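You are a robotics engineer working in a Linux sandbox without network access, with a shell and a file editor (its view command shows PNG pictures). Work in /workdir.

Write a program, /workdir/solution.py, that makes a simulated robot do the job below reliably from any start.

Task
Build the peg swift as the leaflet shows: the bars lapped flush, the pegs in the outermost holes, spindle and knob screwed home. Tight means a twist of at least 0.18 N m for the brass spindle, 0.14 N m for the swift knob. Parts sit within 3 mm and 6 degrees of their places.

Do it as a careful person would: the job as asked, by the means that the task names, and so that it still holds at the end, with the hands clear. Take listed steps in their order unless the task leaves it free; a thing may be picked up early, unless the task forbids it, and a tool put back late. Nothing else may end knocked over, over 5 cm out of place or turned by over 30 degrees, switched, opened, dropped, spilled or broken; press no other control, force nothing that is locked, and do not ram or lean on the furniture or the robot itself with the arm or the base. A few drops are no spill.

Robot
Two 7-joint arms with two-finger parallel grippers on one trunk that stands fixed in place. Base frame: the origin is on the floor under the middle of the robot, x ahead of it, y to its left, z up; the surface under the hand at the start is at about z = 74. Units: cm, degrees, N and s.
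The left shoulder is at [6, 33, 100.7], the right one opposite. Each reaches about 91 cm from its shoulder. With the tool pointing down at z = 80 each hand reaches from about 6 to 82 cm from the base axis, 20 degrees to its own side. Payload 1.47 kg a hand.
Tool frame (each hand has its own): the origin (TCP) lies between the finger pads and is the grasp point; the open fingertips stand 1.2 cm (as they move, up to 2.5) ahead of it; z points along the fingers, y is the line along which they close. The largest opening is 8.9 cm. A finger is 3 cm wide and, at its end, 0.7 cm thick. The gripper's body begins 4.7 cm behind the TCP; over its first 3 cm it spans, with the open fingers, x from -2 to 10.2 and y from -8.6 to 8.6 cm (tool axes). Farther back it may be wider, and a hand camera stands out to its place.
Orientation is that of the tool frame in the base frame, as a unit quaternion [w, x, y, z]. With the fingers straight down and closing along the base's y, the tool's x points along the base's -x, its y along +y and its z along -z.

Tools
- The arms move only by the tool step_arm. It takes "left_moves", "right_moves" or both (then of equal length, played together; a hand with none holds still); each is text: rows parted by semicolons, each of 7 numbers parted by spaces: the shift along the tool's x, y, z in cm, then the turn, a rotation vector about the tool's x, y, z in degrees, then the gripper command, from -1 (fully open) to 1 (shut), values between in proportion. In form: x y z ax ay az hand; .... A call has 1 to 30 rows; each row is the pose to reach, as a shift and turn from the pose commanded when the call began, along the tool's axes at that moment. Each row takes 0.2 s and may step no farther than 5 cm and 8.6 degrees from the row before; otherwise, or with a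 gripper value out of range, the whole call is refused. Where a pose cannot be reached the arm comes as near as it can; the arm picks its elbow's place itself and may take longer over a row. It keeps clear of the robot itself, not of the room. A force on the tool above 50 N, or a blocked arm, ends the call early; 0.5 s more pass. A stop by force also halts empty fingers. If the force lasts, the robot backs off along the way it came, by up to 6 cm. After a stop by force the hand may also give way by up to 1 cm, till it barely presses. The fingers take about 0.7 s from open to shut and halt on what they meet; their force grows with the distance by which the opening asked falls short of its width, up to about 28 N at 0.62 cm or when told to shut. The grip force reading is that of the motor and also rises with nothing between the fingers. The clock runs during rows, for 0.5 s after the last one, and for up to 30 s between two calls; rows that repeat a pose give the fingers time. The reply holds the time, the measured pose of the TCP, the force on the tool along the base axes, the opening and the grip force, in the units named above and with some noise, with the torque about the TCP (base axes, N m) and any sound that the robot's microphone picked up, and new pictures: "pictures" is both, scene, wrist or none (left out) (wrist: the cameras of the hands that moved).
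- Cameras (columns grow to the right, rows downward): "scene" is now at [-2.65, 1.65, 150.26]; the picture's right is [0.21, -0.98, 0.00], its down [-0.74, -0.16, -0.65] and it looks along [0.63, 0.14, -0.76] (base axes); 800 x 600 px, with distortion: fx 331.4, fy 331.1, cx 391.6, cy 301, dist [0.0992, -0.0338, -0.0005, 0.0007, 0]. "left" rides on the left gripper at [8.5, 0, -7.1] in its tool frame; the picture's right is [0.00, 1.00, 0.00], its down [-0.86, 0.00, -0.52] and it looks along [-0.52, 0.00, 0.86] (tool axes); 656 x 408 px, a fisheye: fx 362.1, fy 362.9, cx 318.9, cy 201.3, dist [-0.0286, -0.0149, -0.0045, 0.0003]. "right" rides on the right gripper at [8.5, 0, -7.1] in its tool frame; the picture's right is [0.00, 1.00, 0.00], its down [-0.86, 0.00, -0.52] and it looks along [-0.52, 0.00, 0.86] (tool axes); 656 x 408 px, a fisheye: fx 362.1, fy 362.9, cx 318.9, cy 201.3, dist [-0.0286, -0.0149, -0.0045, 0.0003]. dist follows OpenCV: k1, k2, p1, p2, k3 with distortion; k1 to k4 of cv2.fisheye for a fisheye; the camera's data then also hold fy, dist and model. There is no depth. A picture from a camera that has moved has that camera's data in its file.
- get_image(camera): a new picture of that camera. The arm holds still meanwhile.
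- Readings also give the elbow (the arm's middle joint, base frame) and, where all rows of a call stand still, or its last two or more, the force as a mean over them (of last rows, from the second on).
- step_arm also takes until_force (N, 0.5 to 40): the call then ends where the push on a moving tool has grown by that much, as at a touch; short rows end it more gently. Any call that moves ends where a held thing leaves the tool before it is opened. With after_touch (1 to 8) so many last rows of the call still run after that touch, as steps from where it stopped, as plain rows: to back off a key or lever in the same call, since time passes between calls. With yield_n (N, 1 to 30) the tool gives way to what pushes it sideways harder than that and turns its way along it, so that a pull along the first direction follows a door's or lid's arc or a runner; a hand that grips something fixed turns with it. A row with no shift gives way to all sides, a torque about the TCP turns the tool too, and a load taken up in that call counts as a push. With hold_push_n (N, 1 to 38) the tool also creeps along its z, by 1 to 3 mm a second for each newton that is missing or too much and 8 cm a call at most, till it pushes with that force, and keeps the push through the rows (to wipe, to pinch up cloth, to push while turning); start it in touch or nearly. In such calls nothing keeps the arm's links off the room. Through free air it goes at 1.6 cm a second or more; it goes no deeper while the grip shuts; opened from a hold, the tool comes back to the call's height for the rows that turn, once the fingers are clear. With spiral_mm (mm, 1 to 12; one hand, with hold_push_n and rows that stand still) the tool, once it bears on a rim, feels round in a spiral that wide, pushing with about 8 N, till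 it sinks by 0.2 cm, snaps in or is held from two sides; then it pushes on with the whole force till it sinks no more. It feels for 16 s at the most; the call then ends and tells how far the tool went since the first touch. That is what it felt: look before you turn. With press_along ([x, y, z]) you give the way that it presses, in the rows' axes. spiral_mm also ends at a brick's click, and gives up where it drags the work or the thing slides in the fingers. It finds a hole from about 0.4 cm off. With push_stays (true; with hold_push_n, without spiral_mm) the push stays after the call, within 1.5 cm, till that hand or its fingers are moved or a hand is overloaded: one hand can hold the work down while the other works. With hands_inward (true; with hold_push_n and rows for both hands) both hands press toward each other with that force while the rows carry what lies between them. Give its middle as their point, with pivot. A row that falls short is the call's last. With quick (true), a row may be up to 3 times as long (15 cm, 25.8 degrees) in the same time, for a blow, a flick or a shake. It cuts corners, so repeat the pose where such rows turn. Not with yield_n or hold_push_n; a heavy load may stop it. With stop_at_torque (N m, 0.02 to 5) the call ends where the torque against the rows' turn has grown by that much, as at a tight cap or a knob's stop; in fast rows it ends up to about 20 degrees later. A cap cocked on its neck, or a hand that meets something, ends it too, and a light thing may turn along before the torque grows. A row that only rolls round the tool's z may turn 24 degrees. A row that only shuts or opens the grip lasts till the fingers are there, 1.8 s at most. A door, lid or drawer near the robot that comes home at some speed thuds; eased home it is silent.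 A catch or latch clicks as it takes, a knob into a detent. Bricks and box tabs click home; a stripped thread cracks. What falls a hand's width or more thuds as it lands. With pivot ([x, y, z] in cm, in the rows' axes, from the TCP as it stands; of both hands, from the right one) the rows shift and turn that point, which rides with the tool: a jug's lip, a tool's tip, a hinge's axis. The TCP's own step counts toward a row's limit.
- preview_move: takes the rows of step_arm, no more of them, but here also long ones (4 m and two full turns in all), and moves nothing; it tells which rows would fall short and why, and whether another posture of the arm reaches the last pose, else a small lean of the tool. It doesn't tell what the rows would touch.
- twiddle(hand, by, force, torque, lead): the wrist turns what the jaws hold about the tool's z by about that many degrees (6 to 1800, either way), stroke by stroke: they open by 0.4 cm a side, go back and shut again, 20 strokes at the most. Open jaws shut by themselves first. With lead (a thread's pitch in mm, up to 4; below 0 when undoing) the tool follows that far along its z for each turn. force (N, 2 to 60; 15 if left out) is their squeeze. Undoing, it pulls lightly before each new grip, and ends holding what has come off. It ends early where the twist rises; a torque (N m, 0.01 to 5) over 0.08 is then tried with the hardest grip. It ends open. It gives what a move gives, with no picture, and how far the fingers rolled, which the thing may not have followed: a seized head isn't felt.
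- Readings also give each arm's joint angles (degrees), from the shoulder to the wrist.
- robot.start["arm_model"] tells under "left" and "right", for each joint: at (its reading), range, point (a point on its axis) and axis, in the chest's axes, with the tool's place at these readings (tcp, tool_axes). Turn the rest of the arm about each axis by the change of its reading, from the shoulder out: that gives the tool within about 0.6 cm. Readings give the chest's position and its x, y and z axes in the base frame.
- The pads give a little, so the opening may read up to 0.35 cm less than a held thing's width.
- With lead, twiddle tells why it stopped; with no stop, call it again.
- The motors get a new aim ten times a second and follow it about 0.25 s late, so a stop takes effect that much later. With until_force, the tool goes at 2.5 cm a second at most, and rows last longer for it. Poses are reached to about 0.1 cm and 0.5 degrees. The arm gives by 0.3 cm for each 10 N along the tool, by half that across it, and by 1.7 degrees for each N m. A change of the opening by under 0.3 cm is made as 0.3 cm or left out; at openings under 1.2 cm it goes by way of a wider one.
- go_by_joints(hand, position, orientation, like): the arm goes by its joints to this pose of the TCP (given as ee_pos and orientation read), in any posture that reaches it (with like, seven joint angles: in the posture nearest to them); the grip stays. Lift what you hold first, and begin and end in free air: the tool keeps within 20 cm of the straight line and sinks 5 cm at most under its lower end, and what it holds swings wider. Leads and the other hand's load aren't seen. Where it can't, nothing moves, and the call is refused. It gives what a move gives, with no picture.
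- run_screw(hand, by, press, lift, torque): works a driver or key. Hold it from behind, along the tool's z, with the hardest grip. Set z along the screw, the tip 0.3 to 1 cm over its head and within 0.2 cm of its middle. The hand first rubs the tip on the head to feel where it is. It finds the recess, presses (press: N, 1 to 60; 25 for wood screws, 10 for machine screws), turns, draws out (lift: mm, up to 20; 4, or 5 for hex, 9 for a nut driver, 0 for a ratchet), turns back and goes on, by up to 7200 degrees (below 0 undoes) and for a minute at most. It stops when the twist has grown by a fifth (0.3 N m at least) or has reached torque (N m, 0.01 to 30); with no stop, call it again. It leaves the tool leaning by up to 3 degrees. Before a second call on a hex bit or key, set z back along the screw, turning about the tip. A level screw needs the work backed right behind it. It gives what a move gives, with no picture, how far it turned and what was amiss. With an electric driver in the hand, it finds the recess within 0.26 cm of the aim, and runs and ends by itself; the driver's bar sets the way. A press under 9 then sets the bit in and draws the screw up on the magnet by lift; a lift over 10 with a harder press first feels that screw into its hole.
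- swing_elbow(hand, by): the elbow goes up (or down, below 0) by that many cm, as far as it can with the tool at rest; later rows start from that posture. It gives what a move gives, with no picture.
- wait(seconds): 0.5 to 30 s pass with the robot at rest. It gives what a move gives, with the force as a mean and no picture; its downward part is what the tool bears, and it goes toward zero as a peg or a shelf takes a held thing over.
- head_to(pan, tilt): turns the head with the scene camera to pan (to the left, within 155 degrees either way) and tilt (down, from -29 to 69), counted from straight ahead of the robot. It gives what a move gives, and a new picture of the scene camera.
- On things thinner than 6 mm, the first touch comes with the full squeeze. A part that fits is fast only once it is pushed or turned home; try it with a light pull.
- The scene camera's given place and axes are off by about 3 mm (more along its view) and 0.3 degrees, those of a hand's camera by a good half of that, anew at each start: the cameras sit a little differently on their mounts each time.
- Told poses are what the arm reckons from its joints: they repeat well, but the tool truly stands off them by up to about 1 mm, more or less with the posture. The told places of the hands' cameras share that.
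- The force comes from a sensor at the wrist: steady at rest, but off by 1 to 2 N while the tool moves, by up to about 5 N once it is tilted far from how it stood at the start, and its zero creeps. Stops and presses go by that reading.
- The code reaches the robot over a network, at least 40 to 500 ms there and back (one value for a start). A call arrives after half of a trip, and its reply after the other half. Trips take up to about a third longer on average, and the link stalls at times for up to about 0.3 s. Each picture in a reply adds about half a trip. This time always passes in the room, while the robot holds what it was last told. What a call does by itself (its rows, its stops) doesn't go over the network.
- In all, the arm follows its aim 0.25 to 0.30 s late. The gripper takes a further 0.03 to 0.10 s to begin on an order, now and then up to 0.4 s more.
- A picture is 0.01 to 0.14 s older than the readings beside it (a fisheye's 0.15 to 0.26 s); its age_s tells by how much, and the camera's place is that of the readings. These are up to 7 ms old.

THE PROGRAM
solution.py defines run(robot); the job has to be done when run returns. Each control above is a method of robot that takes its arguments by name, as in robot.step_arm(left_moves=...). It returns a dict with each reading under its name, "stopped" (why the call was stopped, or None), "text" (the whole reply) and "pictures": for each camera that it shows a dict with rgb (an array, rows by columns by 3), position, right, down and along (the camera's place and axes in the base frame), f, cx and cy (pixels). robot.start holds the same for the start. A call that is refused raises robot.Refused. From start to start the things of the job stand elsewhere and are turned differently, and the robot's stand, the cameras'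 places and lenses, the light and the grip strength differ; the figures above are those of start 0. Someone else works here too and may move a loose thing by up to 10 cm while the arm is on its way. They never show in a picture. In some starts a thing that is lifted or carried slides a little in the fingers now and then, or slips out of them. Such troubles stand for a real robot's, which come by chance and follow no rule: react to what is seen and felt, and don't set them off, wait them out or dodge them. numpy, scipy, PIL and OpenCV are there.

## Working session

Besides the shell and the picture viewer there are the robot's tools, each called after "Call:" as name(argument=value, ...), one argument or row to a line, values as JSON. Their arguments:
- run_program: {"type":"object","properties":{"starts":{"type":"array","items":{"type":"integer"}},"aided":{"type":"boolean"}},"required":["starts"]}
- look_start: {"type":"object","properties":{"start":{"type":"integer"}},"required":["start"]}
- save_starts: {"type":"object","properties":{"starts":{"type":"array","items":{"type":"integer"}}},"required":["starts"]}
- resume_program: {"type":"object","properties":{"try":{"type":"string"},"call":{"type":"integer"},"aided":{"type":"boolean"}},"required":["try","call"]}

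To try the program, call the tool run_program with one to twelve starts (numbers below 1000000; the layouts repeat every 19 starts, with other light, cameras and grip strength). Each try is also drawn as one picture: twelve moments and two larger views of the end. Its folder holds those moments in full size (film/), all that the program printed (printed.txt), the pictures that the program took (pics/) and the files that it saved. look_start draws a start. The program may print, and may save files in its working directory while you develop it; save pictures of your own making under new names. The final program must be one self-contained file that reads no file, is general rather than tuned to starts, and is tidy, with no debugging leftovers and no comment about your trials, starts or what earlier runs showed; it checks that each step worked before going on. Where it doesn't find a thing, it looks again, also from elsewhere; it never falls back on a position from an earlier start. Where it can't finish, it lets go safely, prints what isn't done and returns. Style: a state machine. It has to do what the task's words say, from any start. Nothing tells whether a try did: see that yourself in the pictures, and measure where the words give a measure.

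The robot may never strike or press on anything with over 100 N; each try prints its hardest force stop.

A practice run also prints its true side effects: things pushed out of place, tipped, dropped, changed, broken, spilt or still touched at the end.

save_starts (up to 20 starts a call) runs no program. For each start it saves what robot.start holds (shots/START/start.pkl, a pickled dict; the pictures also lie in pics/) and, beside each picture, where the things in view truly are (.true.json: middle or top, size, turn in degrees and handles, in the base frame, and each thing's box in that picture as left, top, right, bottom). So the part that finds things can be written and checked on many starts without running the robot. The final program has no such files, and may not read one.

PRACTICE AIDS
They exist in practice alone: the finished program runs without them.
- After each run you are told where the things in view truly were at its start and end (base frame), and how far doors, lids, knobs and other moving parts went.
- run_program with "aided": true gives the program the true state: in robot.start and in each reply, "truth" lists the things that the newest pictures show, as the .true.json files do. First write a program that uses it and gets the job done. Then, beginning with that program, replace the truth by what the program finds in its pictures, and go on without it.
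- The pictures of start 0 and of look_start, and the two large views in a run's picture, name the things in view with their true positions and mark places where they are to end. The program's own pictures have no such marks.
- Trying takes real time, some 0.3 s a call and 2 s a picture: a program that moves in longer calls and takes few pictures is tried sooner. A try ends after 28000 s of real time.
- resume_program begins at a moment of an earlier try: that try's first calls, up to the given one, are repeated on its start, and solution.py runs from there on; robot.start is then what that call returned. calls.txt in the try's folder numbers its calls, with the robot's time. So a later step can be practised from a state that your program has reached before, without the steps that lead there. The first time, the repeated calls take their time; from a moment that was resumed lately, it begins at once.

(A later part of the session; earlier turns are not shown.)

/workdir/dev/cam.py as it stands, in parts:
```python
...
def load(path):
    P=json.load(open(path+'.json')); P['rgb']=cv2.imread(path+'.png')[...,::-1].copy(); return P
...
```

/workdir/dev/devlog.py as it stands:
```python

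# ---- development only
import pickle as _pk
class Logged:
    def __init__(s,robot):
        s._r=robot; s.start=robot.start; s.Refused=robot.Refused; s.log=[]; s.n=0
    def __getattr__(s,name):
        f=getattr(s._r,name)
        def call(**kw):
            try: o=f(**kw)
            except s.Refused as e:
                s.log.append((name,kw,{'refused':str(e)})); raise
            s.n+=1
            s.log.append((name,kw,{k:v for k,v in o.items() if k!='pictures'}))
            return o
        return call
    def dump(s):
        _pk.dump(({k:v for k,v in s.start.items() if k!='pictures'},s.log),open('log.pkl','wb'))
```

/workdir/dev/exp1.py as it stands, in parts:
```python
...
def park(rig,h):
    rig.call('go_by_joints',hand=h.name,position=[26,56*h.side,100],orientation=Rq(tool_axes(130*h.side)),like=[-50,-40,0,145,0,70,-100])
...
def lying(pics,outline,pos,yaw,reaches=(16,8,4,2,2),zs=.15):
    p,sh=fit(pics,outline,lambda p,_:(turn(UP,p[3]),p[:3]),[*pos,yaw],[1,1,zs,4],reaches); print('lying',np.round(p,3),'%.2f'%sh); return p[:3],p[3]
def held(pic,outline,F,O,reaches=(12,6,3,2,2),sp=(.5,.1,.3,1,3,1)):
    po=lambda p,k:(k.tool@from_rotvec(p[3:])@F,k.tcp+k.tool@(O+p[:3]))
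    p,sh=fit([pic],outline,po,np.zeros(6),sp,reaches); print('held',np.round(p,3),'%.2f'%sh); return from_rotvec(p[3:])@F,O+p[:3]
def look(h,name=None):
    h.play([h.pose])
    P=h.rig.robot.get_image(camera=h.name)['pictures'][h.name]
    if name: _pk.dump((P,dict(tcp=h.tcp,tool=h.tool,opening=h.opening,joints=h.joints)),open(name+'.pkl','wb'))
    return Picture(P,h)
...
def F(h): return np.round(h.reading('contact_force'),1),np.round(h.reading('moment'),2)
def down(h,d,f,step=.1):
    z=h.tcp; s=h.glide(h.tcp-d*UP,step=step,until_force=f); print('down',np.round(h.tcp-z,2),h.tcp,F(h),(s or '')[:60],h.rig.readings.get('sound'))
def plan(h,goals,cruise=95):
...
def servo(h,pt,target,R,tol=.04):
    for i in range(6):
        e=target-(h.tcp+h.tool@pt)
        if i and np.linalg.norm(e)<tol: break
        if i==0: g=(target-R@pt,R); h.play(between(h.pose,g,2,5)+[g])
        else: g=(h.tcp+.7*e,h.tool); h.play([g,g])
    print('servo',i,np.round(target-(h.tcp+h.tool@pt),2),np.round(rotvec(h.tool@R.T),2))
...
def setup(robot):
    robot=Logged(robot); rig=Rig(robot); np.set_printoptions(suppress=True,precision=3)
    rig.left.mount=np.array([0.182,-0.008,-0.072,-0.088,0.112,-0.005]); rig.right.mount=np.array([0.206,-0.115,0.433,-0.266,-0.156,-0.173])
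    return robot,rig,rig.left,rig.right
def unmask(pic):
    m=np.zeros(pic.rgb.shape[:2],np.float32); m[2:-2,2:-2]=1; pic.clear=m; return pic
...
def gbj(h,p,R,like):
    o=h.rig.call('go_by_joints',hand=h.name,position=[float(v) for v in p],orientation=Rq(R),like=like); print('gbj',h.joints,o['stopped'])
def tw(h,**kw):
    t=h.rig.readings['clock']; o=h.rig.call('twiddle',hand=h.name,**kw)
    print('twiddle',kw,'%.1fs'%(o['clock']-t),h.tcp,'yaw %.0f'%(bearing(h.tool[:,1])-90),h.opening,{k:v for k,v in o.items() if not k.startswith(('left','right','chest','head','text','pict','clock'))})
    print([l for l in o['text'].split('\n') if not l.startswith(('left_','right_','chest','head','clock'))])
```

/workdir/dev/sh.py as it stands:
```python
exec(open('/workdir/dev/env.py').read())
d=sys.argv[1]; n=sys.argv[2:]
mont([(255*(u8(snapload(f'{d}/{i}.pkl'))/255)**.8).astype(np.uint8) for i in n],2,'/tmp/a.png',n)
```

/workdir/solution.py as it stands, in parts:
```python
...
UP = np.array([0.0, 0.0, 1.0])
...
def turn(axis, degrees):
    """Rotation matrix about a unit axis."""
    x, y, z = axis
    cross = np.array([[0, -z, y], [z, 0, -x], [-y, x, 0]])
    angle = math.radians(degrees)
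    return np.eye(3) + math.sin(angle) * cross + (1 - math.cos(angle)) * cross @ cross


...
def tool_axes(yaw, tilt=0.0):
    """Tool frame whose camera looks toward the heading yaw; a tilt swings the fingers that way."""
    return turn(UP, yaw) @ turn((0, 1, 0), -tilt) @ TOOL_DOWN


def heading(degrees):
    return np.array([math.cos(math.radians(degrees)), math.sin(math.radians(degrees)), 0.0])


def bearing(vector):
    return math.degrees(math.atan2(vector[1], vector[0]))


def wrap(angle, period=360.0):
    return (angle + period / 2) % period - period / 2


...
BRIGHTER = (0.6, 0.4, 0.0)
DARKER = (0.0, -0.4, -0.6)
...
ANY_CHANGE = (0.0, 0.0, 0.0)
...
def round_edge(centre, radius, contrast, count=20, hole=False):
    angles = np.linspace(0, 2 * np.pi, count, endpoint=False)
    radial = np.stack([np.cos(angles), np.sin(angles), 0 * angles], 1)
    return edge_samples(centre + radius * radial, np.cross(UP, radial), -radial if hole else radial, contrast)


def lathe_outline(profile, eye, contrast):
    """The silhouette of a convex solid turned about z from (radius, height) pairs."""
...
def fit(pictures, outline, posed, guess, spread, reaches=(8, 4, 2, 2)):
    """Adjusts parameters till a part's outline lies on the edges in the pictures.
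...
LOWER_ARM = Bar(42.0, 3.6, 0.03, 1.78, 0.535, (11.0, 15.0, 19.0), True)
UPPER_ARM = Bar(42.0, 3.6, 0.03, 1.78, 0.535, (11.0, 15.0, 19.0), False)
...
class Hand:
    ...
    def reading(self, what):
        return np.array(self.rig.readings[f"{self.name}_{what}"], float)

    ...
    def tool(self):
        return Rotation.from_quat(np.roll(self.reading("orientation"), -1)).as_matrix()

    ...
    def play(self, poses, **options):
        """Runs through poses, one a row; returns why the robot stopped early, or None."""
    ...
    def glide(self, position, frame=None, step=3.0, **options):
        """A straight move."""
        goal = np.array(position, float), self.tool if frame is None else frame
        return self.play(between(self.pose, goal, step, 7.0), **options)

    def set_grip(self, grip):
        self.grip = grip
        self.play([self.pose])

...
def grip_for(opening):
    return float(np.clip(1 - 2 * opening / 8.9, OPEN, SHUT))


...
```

Call:
resume_program(
  try="runs/009_start8",
  call=85,
)

```text
start 8: the program ran to its end; ended at 250 s after 40 calls; force stops 0; side effects: none; picture: runs/012_start8/film.png
truly, at the start (base frame, cm): 
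truly, at the end (base frame, cm): 
gbj [ 41.1  12.6 -25.2  99.9   9.9  59.5 156.9] None
plan [ 66. -14.  88.] yaw 35 0 [ 35.  31. -23.  95.  19.  48. 149.] [ 35.   30.6 -22.1  94.9  19.2  48.4 149.7] None
[  70.424  -12.286   75.218 -144.929] 0.9054054054054054
servo 3 [ 0.01 -0.02 -0.03] [-0.16  0.2   0.35]
servo 1 [0.01 0.01 0.01] [-0.07 -0.21 -0.06]
2.99 (array([-1.3,  0.9,  2.9]), array([-0.01,  0.05, -0.02]))
plan [59.126  5.667 83.078] yaw -180 0 [  74.   40.  -34.  107. -103.   28.  148.] [  70.9   39.2  -30.4  107.2 -104.5   30.2  148.2] None
lying [60.874  5.725 73.929  3.87 ] 0.87
held [-0.156  0.101 -0.065 -0.068 -0.103 -0.145] 0.81
axis [-0.005  0.004  1.   ]
servo 5 [ 0.02 -0.06  0.04] [0.04 0.32 0.16]
down [ 0.05 -0.04 -1.58] [59.37  5.78 78.68] (array([ 0.1,  0.1, -0.2]), array([ 0.03,  0.04, -0.03])) stopped in row 20 (right hand): the force on the tool change None
tip [0.028 0.029 0.88 ]
gbj [28.3 45.4 12.3 59.7 -9.  75.5  4.5] None
servo 5 [0.06 0.01 0.07] [-0.18  0.18  0.22]
twiddle {'by': 720, 'force': 15, 'torque': 0.25, 'lead': 1.25} 51.7s [60.76  5.74 79.57] yaw -145 4.52 {'stopped': None, 'fingers rolled': 720.0, 'strokes': 6}
['fingers rolled: 720.0', 'strokes: 6']
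lying [60.73   5.739 73.928  3.946] 0.90
```

```bash
cd /workdir; python3 dev/sh.py runs/012_start8 s4 s5 s7 s8; tail -3 runs/012_start8/calls.txt
```

```text
123 248.6 s twiddle
124 249.7 s step_arm
125 249.9 s get_image
```

View /tmp/a.png

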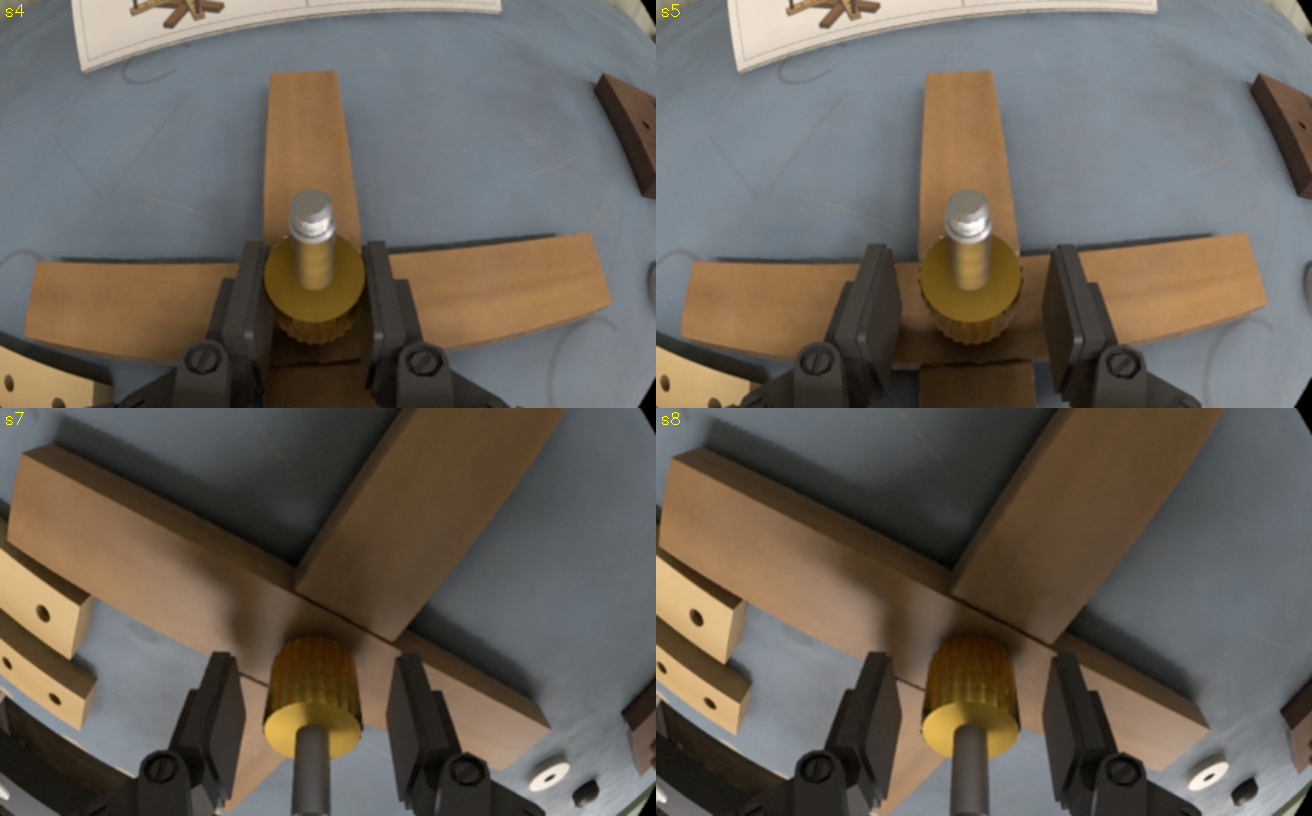

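```bash
cd /workdir; cat >> dev/exp1.py <<'EOF'
def sp_stand(eye): return round_edge((0,0,1.5),1.45,ANY_CHANGE,60)
def sp_z(pic,base,z):
    p,sh=fit([pic],sp_stand,lambda p,_:(np.eye(3),p),np.array(base)+z*UP,[.03,.03,.3],(8,4,2,2)); print('spindle',np.round(p-base,3),'%.2f'%sh)
EOF
cat dev/src/*.py dev/devlog.py dev/exp1.py > solution.py; cat >> solution.py <<'EOF'
def run(robot):
    robot,rig,L,R=setup(robot); R.grip=grip_for(4.5)
    try:
        base,byaw=[60.73,5.74,73.93],4
        for i in range(3):
            pic=look(R,'s%d'%i); base,byaw=lying([pic],cross,base,byaw,(16,8,4,2,2)); sp_z(pic,base,3.7)
            tw(R,by=480,force=15,torque=.25,lead=1.25)
            if rig.readings.get('fingers rolled',0)<470: break
        pic=look(R,'s8'); base,byaw=lying([pic],cross,base,byaw,(16,8,4,2,2)); sp_z(pic,base,3.7)
    finally: robot.dump()
EOF
```

```text
(no output)
```

Call:
resume_program(
  try="runs/012_start8",
  call=124,
)

```text
start 8: the program ran to its end; ended at 327 s after 8 calls; force stops 0; side effects: none; picture: runs/013_start8/film.png
truly, at the start (base frame, cm): 
truly, at the end (base frame, cm): 
lying [60.746  5.743 73.944  3.926] 0.87
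spindle [-0.052 -0.056  3.819] 0.65
twiddle {'by': 480, 'force': 15, 'torque': 0.25, 'lead': 1.25} 30.3s [60.7   5.68 79.45] yaw -266 4.52 {'stopped': None, 'fingers rolled': 480.0, 'strokes': 4}
['fingers rolled: 480.0', 'strokes: 4']
lying [60.66   5.66  73.944  3.416] 0.81
spindle [0.003 0.123 3.622] 0.67
twiddle {'by': 480, 'force': 15, 'torque': 0.25, 'lead': 1.25} 43.2s [60.74  5.58 79.37] yaw -131 4.52 {'stopped': 'the twist at the wrist rose to the torque asked for', 'fingers rolled': 257.0, 'strokes': 5}
['fingers rolled: 257.0', 'strokes: 5', 'stopped: the twist at the wrist rose to the torque asked for']
lying [60.66   5.66  73.944  3.416] 0.00
spindle [-0.007 -0.039  3.802] 0.42
```

```bash
cd /workdir; python3 dev/sh.py runs/013_start8 s1 s8; tail -3 runs/013_start8/calls.txt
```

```text
130 325.5 s twiddle
131 326.5 s step_arm
132 326.7 s get_image
```

View /tmp/a.png

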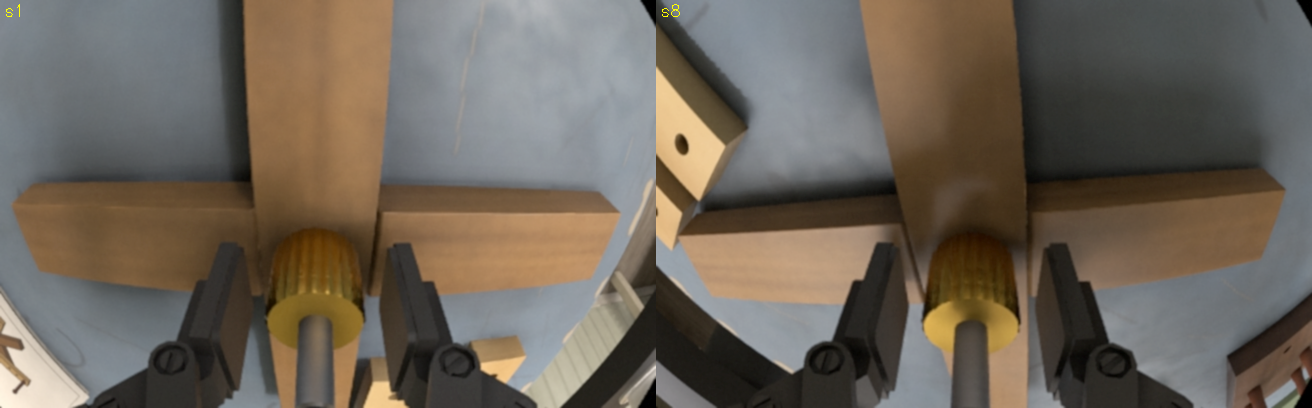

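```bash
cd /workdir; sed -n 124,132p runs/013_start8/calls.txt; cat >> dev/exp1.py <<'EOF'
def roll(h,deg,per,**kw):
    p,T=h.pose; n=max(1,int(abs(deg)/per)); y0=bearing(h.tool[:,1])
    s=h.play([(p,T@turn(UP,deg*(i+1)/n)) for i in range(n)]+[(p,T@turn(UP,deg))]*kw.pop('stay',0),**kw)
    print('roll',deg,'got %.1f'%wrap(y0-bearing(h.tool[:,1])),h.tcp,F(h),'%.2f'%h.opening,(s or '')[:90],h.rig.readings.pop('sound',''),'%.0f'%h.rig.readings['clock']); return s
EOF
cat dev/src/*.py dev/devlog.py dev/exp1.py > solution.py; cat >> solution.py <<'EOF'
def run(robot):
    robot,rig,L,R=setup(robot); R.grip=grip_for(4.5)
    try:
        base,byaw=[60.66,5.66,73.94],3.4
        roll(R,-200,20)
        servo(R,np.zeros(3),np.array(base)+5.4*UP,tool_axes(bearing(R.tool[:,1])-90))
        R.set_grip(1); print(F(R))
        roll(R,200,8,hold_push_n=10,stop_at_torque=.08)
        for i in range(24):
            roll(R,3,1,hold_push_n=12,stay=2)
        print(rig.readings['text'])
        R.set_grip(grip_for(4.5))
        pic=look(R,'s8'); base,byaw=lying([pic],cross,base,byaw,(16,8,4,2,2)); sp_z(pic,base,3.7)
    finally: robot.dump()
EOF
```

```text
124 249.7 s step_arm
125 250.9 s step_arm
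126 251.1 s get_image
127 281.2 s twiddle
128 282.3 s step_arm
129 282.5 s get_image
130 325.5 s twiddle
131 326.5 s step_arm
132 326.7 s get_image
```

Call:
resume_program(
  try="runs/013_start8",
  call=128,
)

```text
start 8: the program ran to its end; ended at 350 s after 36 calls; force stops 0; side effects: none; picture: runs/014_start8/film.png
truly, at the start (base frame, cm): 
truly, at the end (base frame, cm): 
0.86  5.94 79.11] (array([-2.3, -2.3, 12.5]), array([-0.02,  0.11,  0.02])) 2.96   322
roll 3 got 2.8 [60.86  5.95 79.1 ] (array([-2.8, -2.1, 12.2]), array([0.02, 0.1 , 0.08])) 2.96   323
roll 3 got 2.7 [60.88  5.96 79.09] (array([-3.1, -2. , 13. ]), array([-0.02,  0.  ,  0.1 ])) 2.96   325
roll 3 got 3.4 [60.87  5.92 79.07] (array([-3.4, -2.6, 13. ]), array([-0.03,  0.03,  0.02])) 2.96   327
roll 3 got 3.1 [60.88  5.93 79.04] (array([-2.7, -1.7, 12.5]), array([-0.09,  0.  ,  0.07])) 2.92   328
roll 3 got 2.7 [60.9   5.97 79.  ] (array([-1.4, -0.2, 11.2]), array([-0.08,  0.08,  0.09])) 2.92   330
roll 3 got 2.9 [60.91  5.96 78.96] (array([-1.8, -1. , 12.5]), array([-0.01,  0.09,  0.16])) 2.89   332
roll 3 got 3.0 [60.92  5.96 78.95] (array([-1.3, -0.8, 11.1]), array([-0.04,  0.  ,  0.21])) 2.89   334
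roll 3 got 3.0 [60.93  5.96 78.91] (array([-2.4, -0.4, 12.7]), array([-0.09, -0.02,  0.28])) 2.92   335
roll 3 got 2.8 [60.94  5.95 78.9 ] (array([-0.4, -1.2, 11.8]), array([ 0.02, -0.04,  0.33])) 2.92   337
roll 3 got 2.9 [60.94  5.93 78.86] (array([-0.2, -0.3, 11.8]), array([-0.03, -0.09,  0.38])) 2.92   339
roll 3 got 3.0 [60.95  5.96 78.82] (array([-0.1, -0.4, 11.2]), array([ 0.01, -0.06,  0.27])) 2.96   341
roll 3 got 3.0 [60.96  5.95 78.78] (array([-0.1, -0.2, 11.2]), array([-0.05, -0.06,  0.34])) 2.96   342
roll 3 got 3.3 [60.97  5.96 78.75] (array([-0.5, -1.5, 12.2]), array([-0.04,  0.02,  0.21])) 2.99   344
roll 3 got 3.1 [60.98  5.96 78.69] (array([ 1.1, -0.5, 11. ]), array([-0.05,  0.  ,  0.24])) 2.99   346
clock: 346.0
left_ee_pos: [26.11, 56.0, 100.01]
left_orientation: [0.0, 0.906, -0.423, -0.003]
left_contact_force: [0.2, 0.5, -0.1]
left_mean force: [0.08, 0.41, -0.06]
left_moment: [-0.08, 0.03, 0.0]
left_grip_width: 8.87
left_grasp_force: 0.0
left_joint angles: [-46.9, -33.9, -1.4, 142.0, -1.1, 72.0, -97.7]
left_elbow: [-2.29, 24.3, 127.91]
right_ee_pos: [60.98, 5.96, 78.69]
right_orientation: [0.004, -0.199, 0.98, 0.002]
right_contact_force: [1.1, -0.5, 11.0]
right_mean force: [1.0, -0.37, 11.27]
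right_moment: [-0.05, 0.0, 0.24]
right_grip_width: 2.99
right_grasp_force: 22.0
right_joint angles: [57.0, 58.3, -36.4, 68.0, 34.3, 63.6, 176.3]
right_elbow: [23.42, -11.89, 112.51]
right joints allow a turn about the tool's z of: [0.0, -360.0]
chest position: [-0.01, 0.0, 100.7]
chest axes: [[1.0, 0.0, 0.0002], [0.0, 1.0, 0.0], [-0.0002, 0.0, 1.0]]
head pan, tilt: [10.4, 51.1]
lying [60.851  5.914 73.924  2.814] 0.90
spindle [0.087 0.022 3.63 ] 0.62
```

```bash
cd /workdir; head -16 runs/014_start8/printed.txt | cut -c1-220; python3 dev/sh.py runs/014_start8 s8
```

```text
roll -200 got 159.7 [60.72  5.65 79.4 ] (array([-0.3, -0.2,  0.2]), array([ 0.05, -0.04, -0.01])) 4.52   285
servo 5 [-0.02 -0.06  0.04] [-0.13  0.22 -0.09]
(array([ 0.1, -0.6, -0.8]), array([0.03, 0.04, 0.  ]))
roll 200 got -160.0 [60.77  5.89 79.17] (array([-5.1, -3.2, 10.4]), array([-0.01,  0.01,  0.07])) 2.99   304
roll 3 got 3.0 [60.77  5.9  79.17] (array([-5. , -2.7, 12.3]), array([-0.04,  0.06,  0.05])) 2.96   306
roll 3 got 2.9 [60.78  5.89 79.16] (array([-5.3, -2.9, 12.6]), array([-0.09,  0.03,  0.05])) 2.96   308
roll 3 got 3.2 [60.79  5.91 79.16] (array([-4.4, -3.1, 12.7]), array([0.01, 0.05, 0.06])) 2.96   309
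roll 3 got 3.1 [60.8   5.91 79.15] (array([-4.4, -3. , 12.5]), array([0.03, 0.12, 0.01])) 2.96   311
roll 3 got 2.8 [60.81  5.92 79.14] (array([-4.5, -3.2, 12.4]), array([0.04, 0.08, 0.05])) 2.96   313
roll 3 got 2.6 [60.82  5.92 79.14] (array([-3.6, -2.8, 10.7]), array([0.02, 0.08, 0.07])) 2.96   314
roll 3 got 3.2 [60.84  5.93 79.12] (array([-4.7, -2.8, 12.4]), array([-0.06, -0.01,  0.06])) 2.96   316
roll 3 got 3.4 [60.85  5.94 79.12] (array([-4.5, -2.9, 12.2]), array([0.03, 0.16, 0.08])) 2.96   318
roll 3 got 2.6 [60.85  5.94 79.11] (array([-2. , -1.9, 11.3]), array([0.  , 0.06, 0.05])) 2.96   320
roll 3 got 3.4 [60.86  5.94 79.11] (array([-2.3, -2.3, 12.5]), array([-0.02,  0.11,  0.02])) 2.96   322
roll 3 got 2.8 [60.86  5.95 79.1 ] (array([-2.8, -2.1, 12.2]), array([0.02, 0.1 , 0.08])) 2.96   323
roll 3 got 2.7 [60.88  5.96 79.09] (array([-3.1, -2. , 13. ]), array([-0.02,  0.  ,  0.1 ])) 2.96   325
```

View /tmp/a.png

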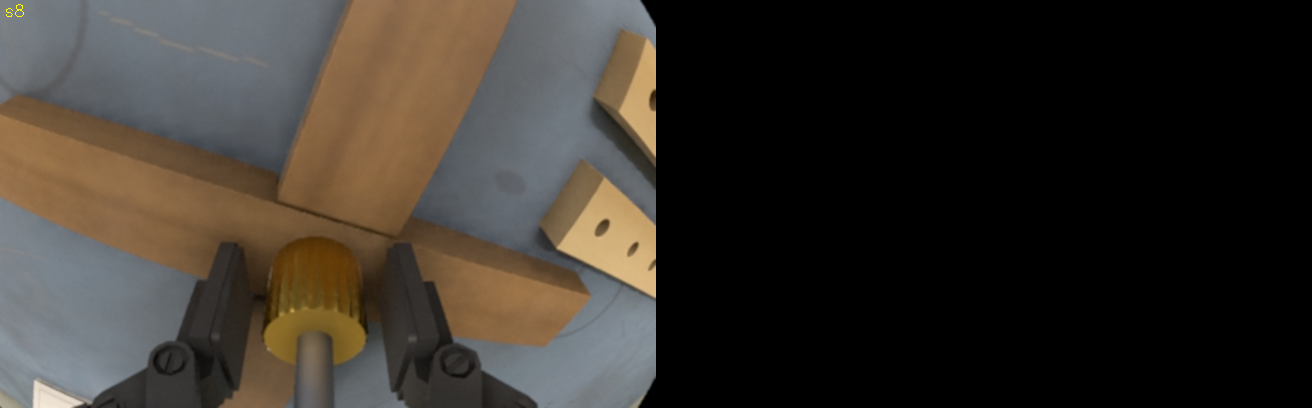

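```bash
cd /workdir; python3 - <<'EOF'
import pickle
st,log=pickle.load(open('runs/014_start8/log.pkl','rb'))
ks=set()
for n,kw,o in log: ks|=set(o.keys())
print(ks-set(st.keys())); print(st.keys())
EOF
cat >> dev/exp1.py <<'EOF'
def washer(eye): return np.concatenate([round_edge((0,0,1.0),1.85,ANY_CHANGE,60),round_edge((0,0,1.0),.51,BRIGHTER,24,hole=True)])
KN=[(1.54,0),(1.54,1.35),(1.23,1.8),(.7,1.95)]
def knob(eye): return lathe_outline(KN,eye,DARKER)
def rnd(pics,o,pos,sp=(1,1,.05),reaches=(16,8,4,2,2)):
    p,sh=fit(pics,o,lambda p,_:(np.eye(3),p),pos,sp,reaches); print('round',np.round(p,3),'%.2f'%sh); return p
def carry_arm(L,bar,pos,yaw,base,byaw,tyaw,z,name):
    L.grip=grip_for(5.6)
    plan(L,[(np.array(pos)+4.4*heading(yaw)+12*UP,tool_axes(yaw))],92)
    pos,yaw=lying([look(L)],bar.outline,pos,yaw)
    T=tool_axes(yaw); p=pos+4.4*heading(yaw)+2.65*UP
    servo(L,np.zeros(3),p+3*UP,T,.1); servo(L,np.zeros(3),p,T,.1); L.set_grip(1); print(L.opening,F(L))
    Fh,Oh=L.tool.T@turn(UP,yaw),L.tool.T@(pos-L.tcp)
    L.glide(L.tcp+11*UP); rig=L.rig; rig.call('wait',seconds=1); print('weight',L.reading('mean force'))
    T=turn(UP,tyaw)@Fh.T
    plan(L,[(base+11*UP+5*heading(tyaw+90)-T@Oh,T)],88)
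    pic=look(L,name+'0'); base,byaw=lying([pic],cross,base,byaw,(4,2,2)); 
    Fh,Oh=held(pic,bar.outline,Fh,Oh,(4,2,2),(.2,.1,.1,.1,.5,.1))
    T=turn(UP,tyaw)@Fh.T
    hole=Oh+Fh[:,2]*(0 if bar.notch_up else .9)
    servo(L,hole,base+9.2*UP,T); look(L,name+'1')
    down(L,3.6,3); print('bottom',L.tcp+L.tool@Oh-base); look(L,name+'2')
    L.set_grip(grip_for(5.6)); look(L,name+'3'); L.glide(L.tcp+9*UP); pic=look(L,name+'4')
    lying([pic],bar.outline,base+6.15*UP,tyaw,zs=.5)
    return base,byaw
EOF
cat dev/src/*.py dev/devlog.py dev/exp1.py > solution.py; cat >> solution.py <<'EOF'
def run(robot):
    robot,rig,L,R=setup(robot); R.grip=grip_for(5.5)
    try:
        base,byaw=np.array([60.85,5.91,73.93]),2.8
        R.glide(R.tcp+14*UP)
        gbj(R,[58,-14,95],tool_axes(-90),[0,30,20,90,-15,60,-60])
        plan(R,[([60,-20,84],tool_axes(-90))],90)
        w=rnd([look(R,'w0')],washer,[59.9,-16.9,73.93])
        T=R.tool; servo(R,np.zeros(3),w+6*UP,T,.1); servo(R,np.zeros(3),w+2.6*UP,T,.1); R.set_grip(1); print(R.opening,F(R))
        Fh,Oh=R.tool.T,R.tool.T@(w-R.tcp)
        plan(R,[(base+13*UP+5*heading(-90),T)],88)
        pic=look(R,'w1'); base,byaw=lying([pic],cross,base,byaw,(4,2,2)); sp_z(pic,base,3.65)
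        Fh,Oh=held(unmask(pic),washer,Fh,Oh,(6,3,2,2),(.2,.2,.1,.1,1,.1))
        servo(R,Oh,base+9.2*UP,T); down(R,4.4,3); print('bottom',R.tcp+R.tool@Oh-base); look(R,'w2')
        R.set_grip(grip_for(5.5)); R.glide(R.tcp+8*UP); rnd([look(R,'w3')],washer,base+5.15*UP,(.1,.1,.5))
        R.glide([55,-15,98]); park(rig,R)
        gbj(L,[50,38,98],tool_axes(91),[0,20,0,110,0,60,-90])
        base,byaw=carry_arm(L,LOWER_ARM,[48.69,34.54,73.93],90.9,base,byaw,byaw+45,6.15,'a')
        base,byaw=carry_arm(L,UPPER_ARM,[54.8,35.86,73.93],90.7,base,byaw,byaw+135,6.15,'b')
        L.glide([50,25,100]); park(rig,L)
        gbj(R,[58,-30,98],tool_axes(-90),[0,30,0,90,0,60,-90])
        R.grip=grip_for(5); plan(R,[([59.6,-32,87],tool_axes(-100))],90)
        w=rnd([look(R,'k0')],knob,[59.7,-28.6,73.93])
        T=tool_axes(-110); servo(R,np.zeros(3),w+9*UP,T,.1); servo(R,np.zeros(3),w+2.7*UP,T,.1); R.set_grip(1); print(R.opening,F(R))
        Fh,Oh=R.tool.T,R.tool.T@(w-R.tcp)
        T=tool_axes(-60)
        plan(R,[(base+14*UP+5*heading(-60),T)],92)
        pic=look(R,'k1'); base,byaw=lying([pic],cross,base,byaw,(4,2,2))
        Fh,Oh=held(unmask(pic),knob,Fh,Oh,(6,3,2,2),(.2,.2,.1,.1,1,.1))
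        servo(R,Oh,base+9.2*UP,T); down(R,1.4,3); print('bottom',R.tcp+R.tool@Oh-base); look(R,'k2')
    finally: robot.dump()
EOF
```

```text
{'taken'}
dict_keys(['stopped', 'text', 'clock', 'left_ee_pos', 'left_orientation', 'left_contact_force', 'left_mean force', 'left_moment', 'left_grip_width', 'left_grasp_force', 'left_joint angles', 'left_elbow', 'right_ee_pos', 'right_orientation', 'right_contact_force', 'right_mean force', 'right_moment', 'right_grip_width', 'right_grasp_force', 'right_joint angles', 'right_elbow', "right joints allow a turn about the tool's z of", 'chest position', 'chest axes', 'head pan, tilt', 'arm_model'])
```

Call:
resume_program(
  try="runs/014_start8",
  call=163,
)

```text
start 8: the program ran to its end; ended at 506 s after 101 calls; force stops 0; side effects: sw knob is still touched; picture: runs/015_start8/film.png
truly, at the start (base frame, cm): 
truly, at the end (base frame, cm): lower swift foot middle [60.7, 5.9, 75.1], turned -178.0 degrees; swift cross foot middle [60.7, 5.9, 75.1], turned -88.0 degrees; swift arm middle [60.8, 5.9, 81.1], turned -132.0 degrees; swift arm middle [60.8, 5.9, 81.1], turned -42.0 degrees; swift peg middle [69.0, -26.4, 80.0], turned -97.0 degrees; swift peg middle [75.9, -27.2, 80.0], turned -97.0 degrees; swift peg middle [68.3, -32.4, 80.0], turned -97.0 degrees; swift peg middle [75.2, -33.2, 80.0], turned -97.0 degrees; brass spindle middle [60.7, 5.9, 78.8], turned 172.0 degrees; swift knob middle [60.7, 5.9, 83.9], turned -133.0 degrees; leaflet middle [95.0, 9.2, 87.3], turned -75.0 degrees; peg block middle [72.4, -27.3, 75.2], turned -97.0 degrees
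   0.  44. -97.] [ -6.8   1.7  -1.1 134.3   0.1  44.2 -97.3] None
lying [48.685 34.5   73.959 90.906] 1.00
servo 1 [ 0.03 -0.03  0.02] [ 0.   -0.16  0.31]
servo 1 [ 0.04 -0.06 -0.03] [-0.08  0.24 -0.26]
3.6 (array([-0.5,  0.4,  0.3]), array([0.14, 0.04, 0.09]))
weight [ 0.03  0.28 -1.64]
plan [60.086 12.536 87.572] yaw 48 0 [   9.   26.   13.   98.   -7.   57. -107.] [   9.3   26.8   13.6   97.4   -7.4   57.  -106.6] None
lying [60.752  5.923 73.907  2.629] 0.64
held [ 0.016  0.057  0.002 -0.    -0.039  0.169] 0.69
servo 5 [ 0.04  0.07 -0.  ] [-0.12 -0.15 -0.34]
down [ 0.07  0.06 -2.95] [63.82  9.21 82.84] (array([-0.4,  0.3, -1.7]), array([ 0.  , -0.09,  0.01])) stopped in row 4 (left hand): the force on the tool changed  None
bottom [ 0.029 -0.008  6.261]
lying [60.814  5.865 80.162 47.519] 0.94
plan [54.746 40.26  85.93 ] yaw -269 0 [ -9.  12.   0. 121.  -0.  47. -98.] [ -9.3  12.    0.8 120.8  -0.3  46.9 -97.7] None
lying [54.799 35.811 73.936 90.613] 1.00
servo 1 [ 0.02 -0.06  0.03] [0.   0.   0.03]
servo 1 [ 0.06  0.04 -0.04] [0.   0.   0.03]
3.6 (array([-0.9,  0.7,  2.5]), array([-0.32, -0.11, -0.09]))
weight [-0.07  0.39 -1.58]
plan [54.119  5.135 87.621] yaw -222 0 [ 20.  22.  11. 104.  -5.  55.  -9.] [ 20.   21.8  11.3 104.2  -4.9  54.3  -9.2] None
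lying [60.753  5.93  73.851  2.606] 0.52
held [-0.111  0.076  0.025  0.001 -0.204  0.06 ] 0.69
servo 5 [ 0.03  0.01 -0.01] [-0.08  0.19  0.18]
down [ 0.06 -0.07 -2.09] [57.64  8.73 82.79] (array([-0.4,  0.8,  0. ]), array([-0.04, -0.03,  0.01])) stopped in row 24 (left hand): the force on the tool changed None
bottom [ 0.033 -0.087  6.217]
lying [ 60.851   5.805  80.149 137.833] 0.93
gbj [-14.7   9.6  19.2 103.7  -3.6  67.1 -84.2] None
plan [ 59.6 -32.   87. ] yaw -100 0 [-14.  19.  17. 110.  -7.  52. -74.] [-13.8  19.4  16.4 109.2  -6.4  52.4 -74.4] None
round [ 59.577 -28.701  73.909] 0.92
servo 1 [ 0.02 -0.06  0.05] [-0.07  0.09  0.37]
servo 1 [ 0.01 -0.    0.02] [ 0.07 -0.09 -0.11]
3.13 (array([-0.1, -0.1,  0. ]), array([ 0.02, -0.01,  0.  ]))
plan [63.253  1.6   87.851] yaw -60 0 [ 17.  48.  24.  65. -19.  71. -80.] [ 17.1  48.   23.7  64.7 -18.5  70.9 -80. ] None
lying [60.8    5.902 73.996  2.793] 0.57
held [ 0.187 -0.014 -0.239 -0.011 -0.432 -0.   ] 0.87
servo 5 [-0.02 -0.03  0.01] [-0.16 -0.04  0.1 ]
down [-0.12 -0.02 -0.29] [60.83  5.75 85.35] (array([-2.3, -0.5, -2. ]), array([0.02, 0.01, 0.01])) stopped in row 3 (right hand): the force on the tool changed None
bottom [-0.103  0.012  8.902]
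```

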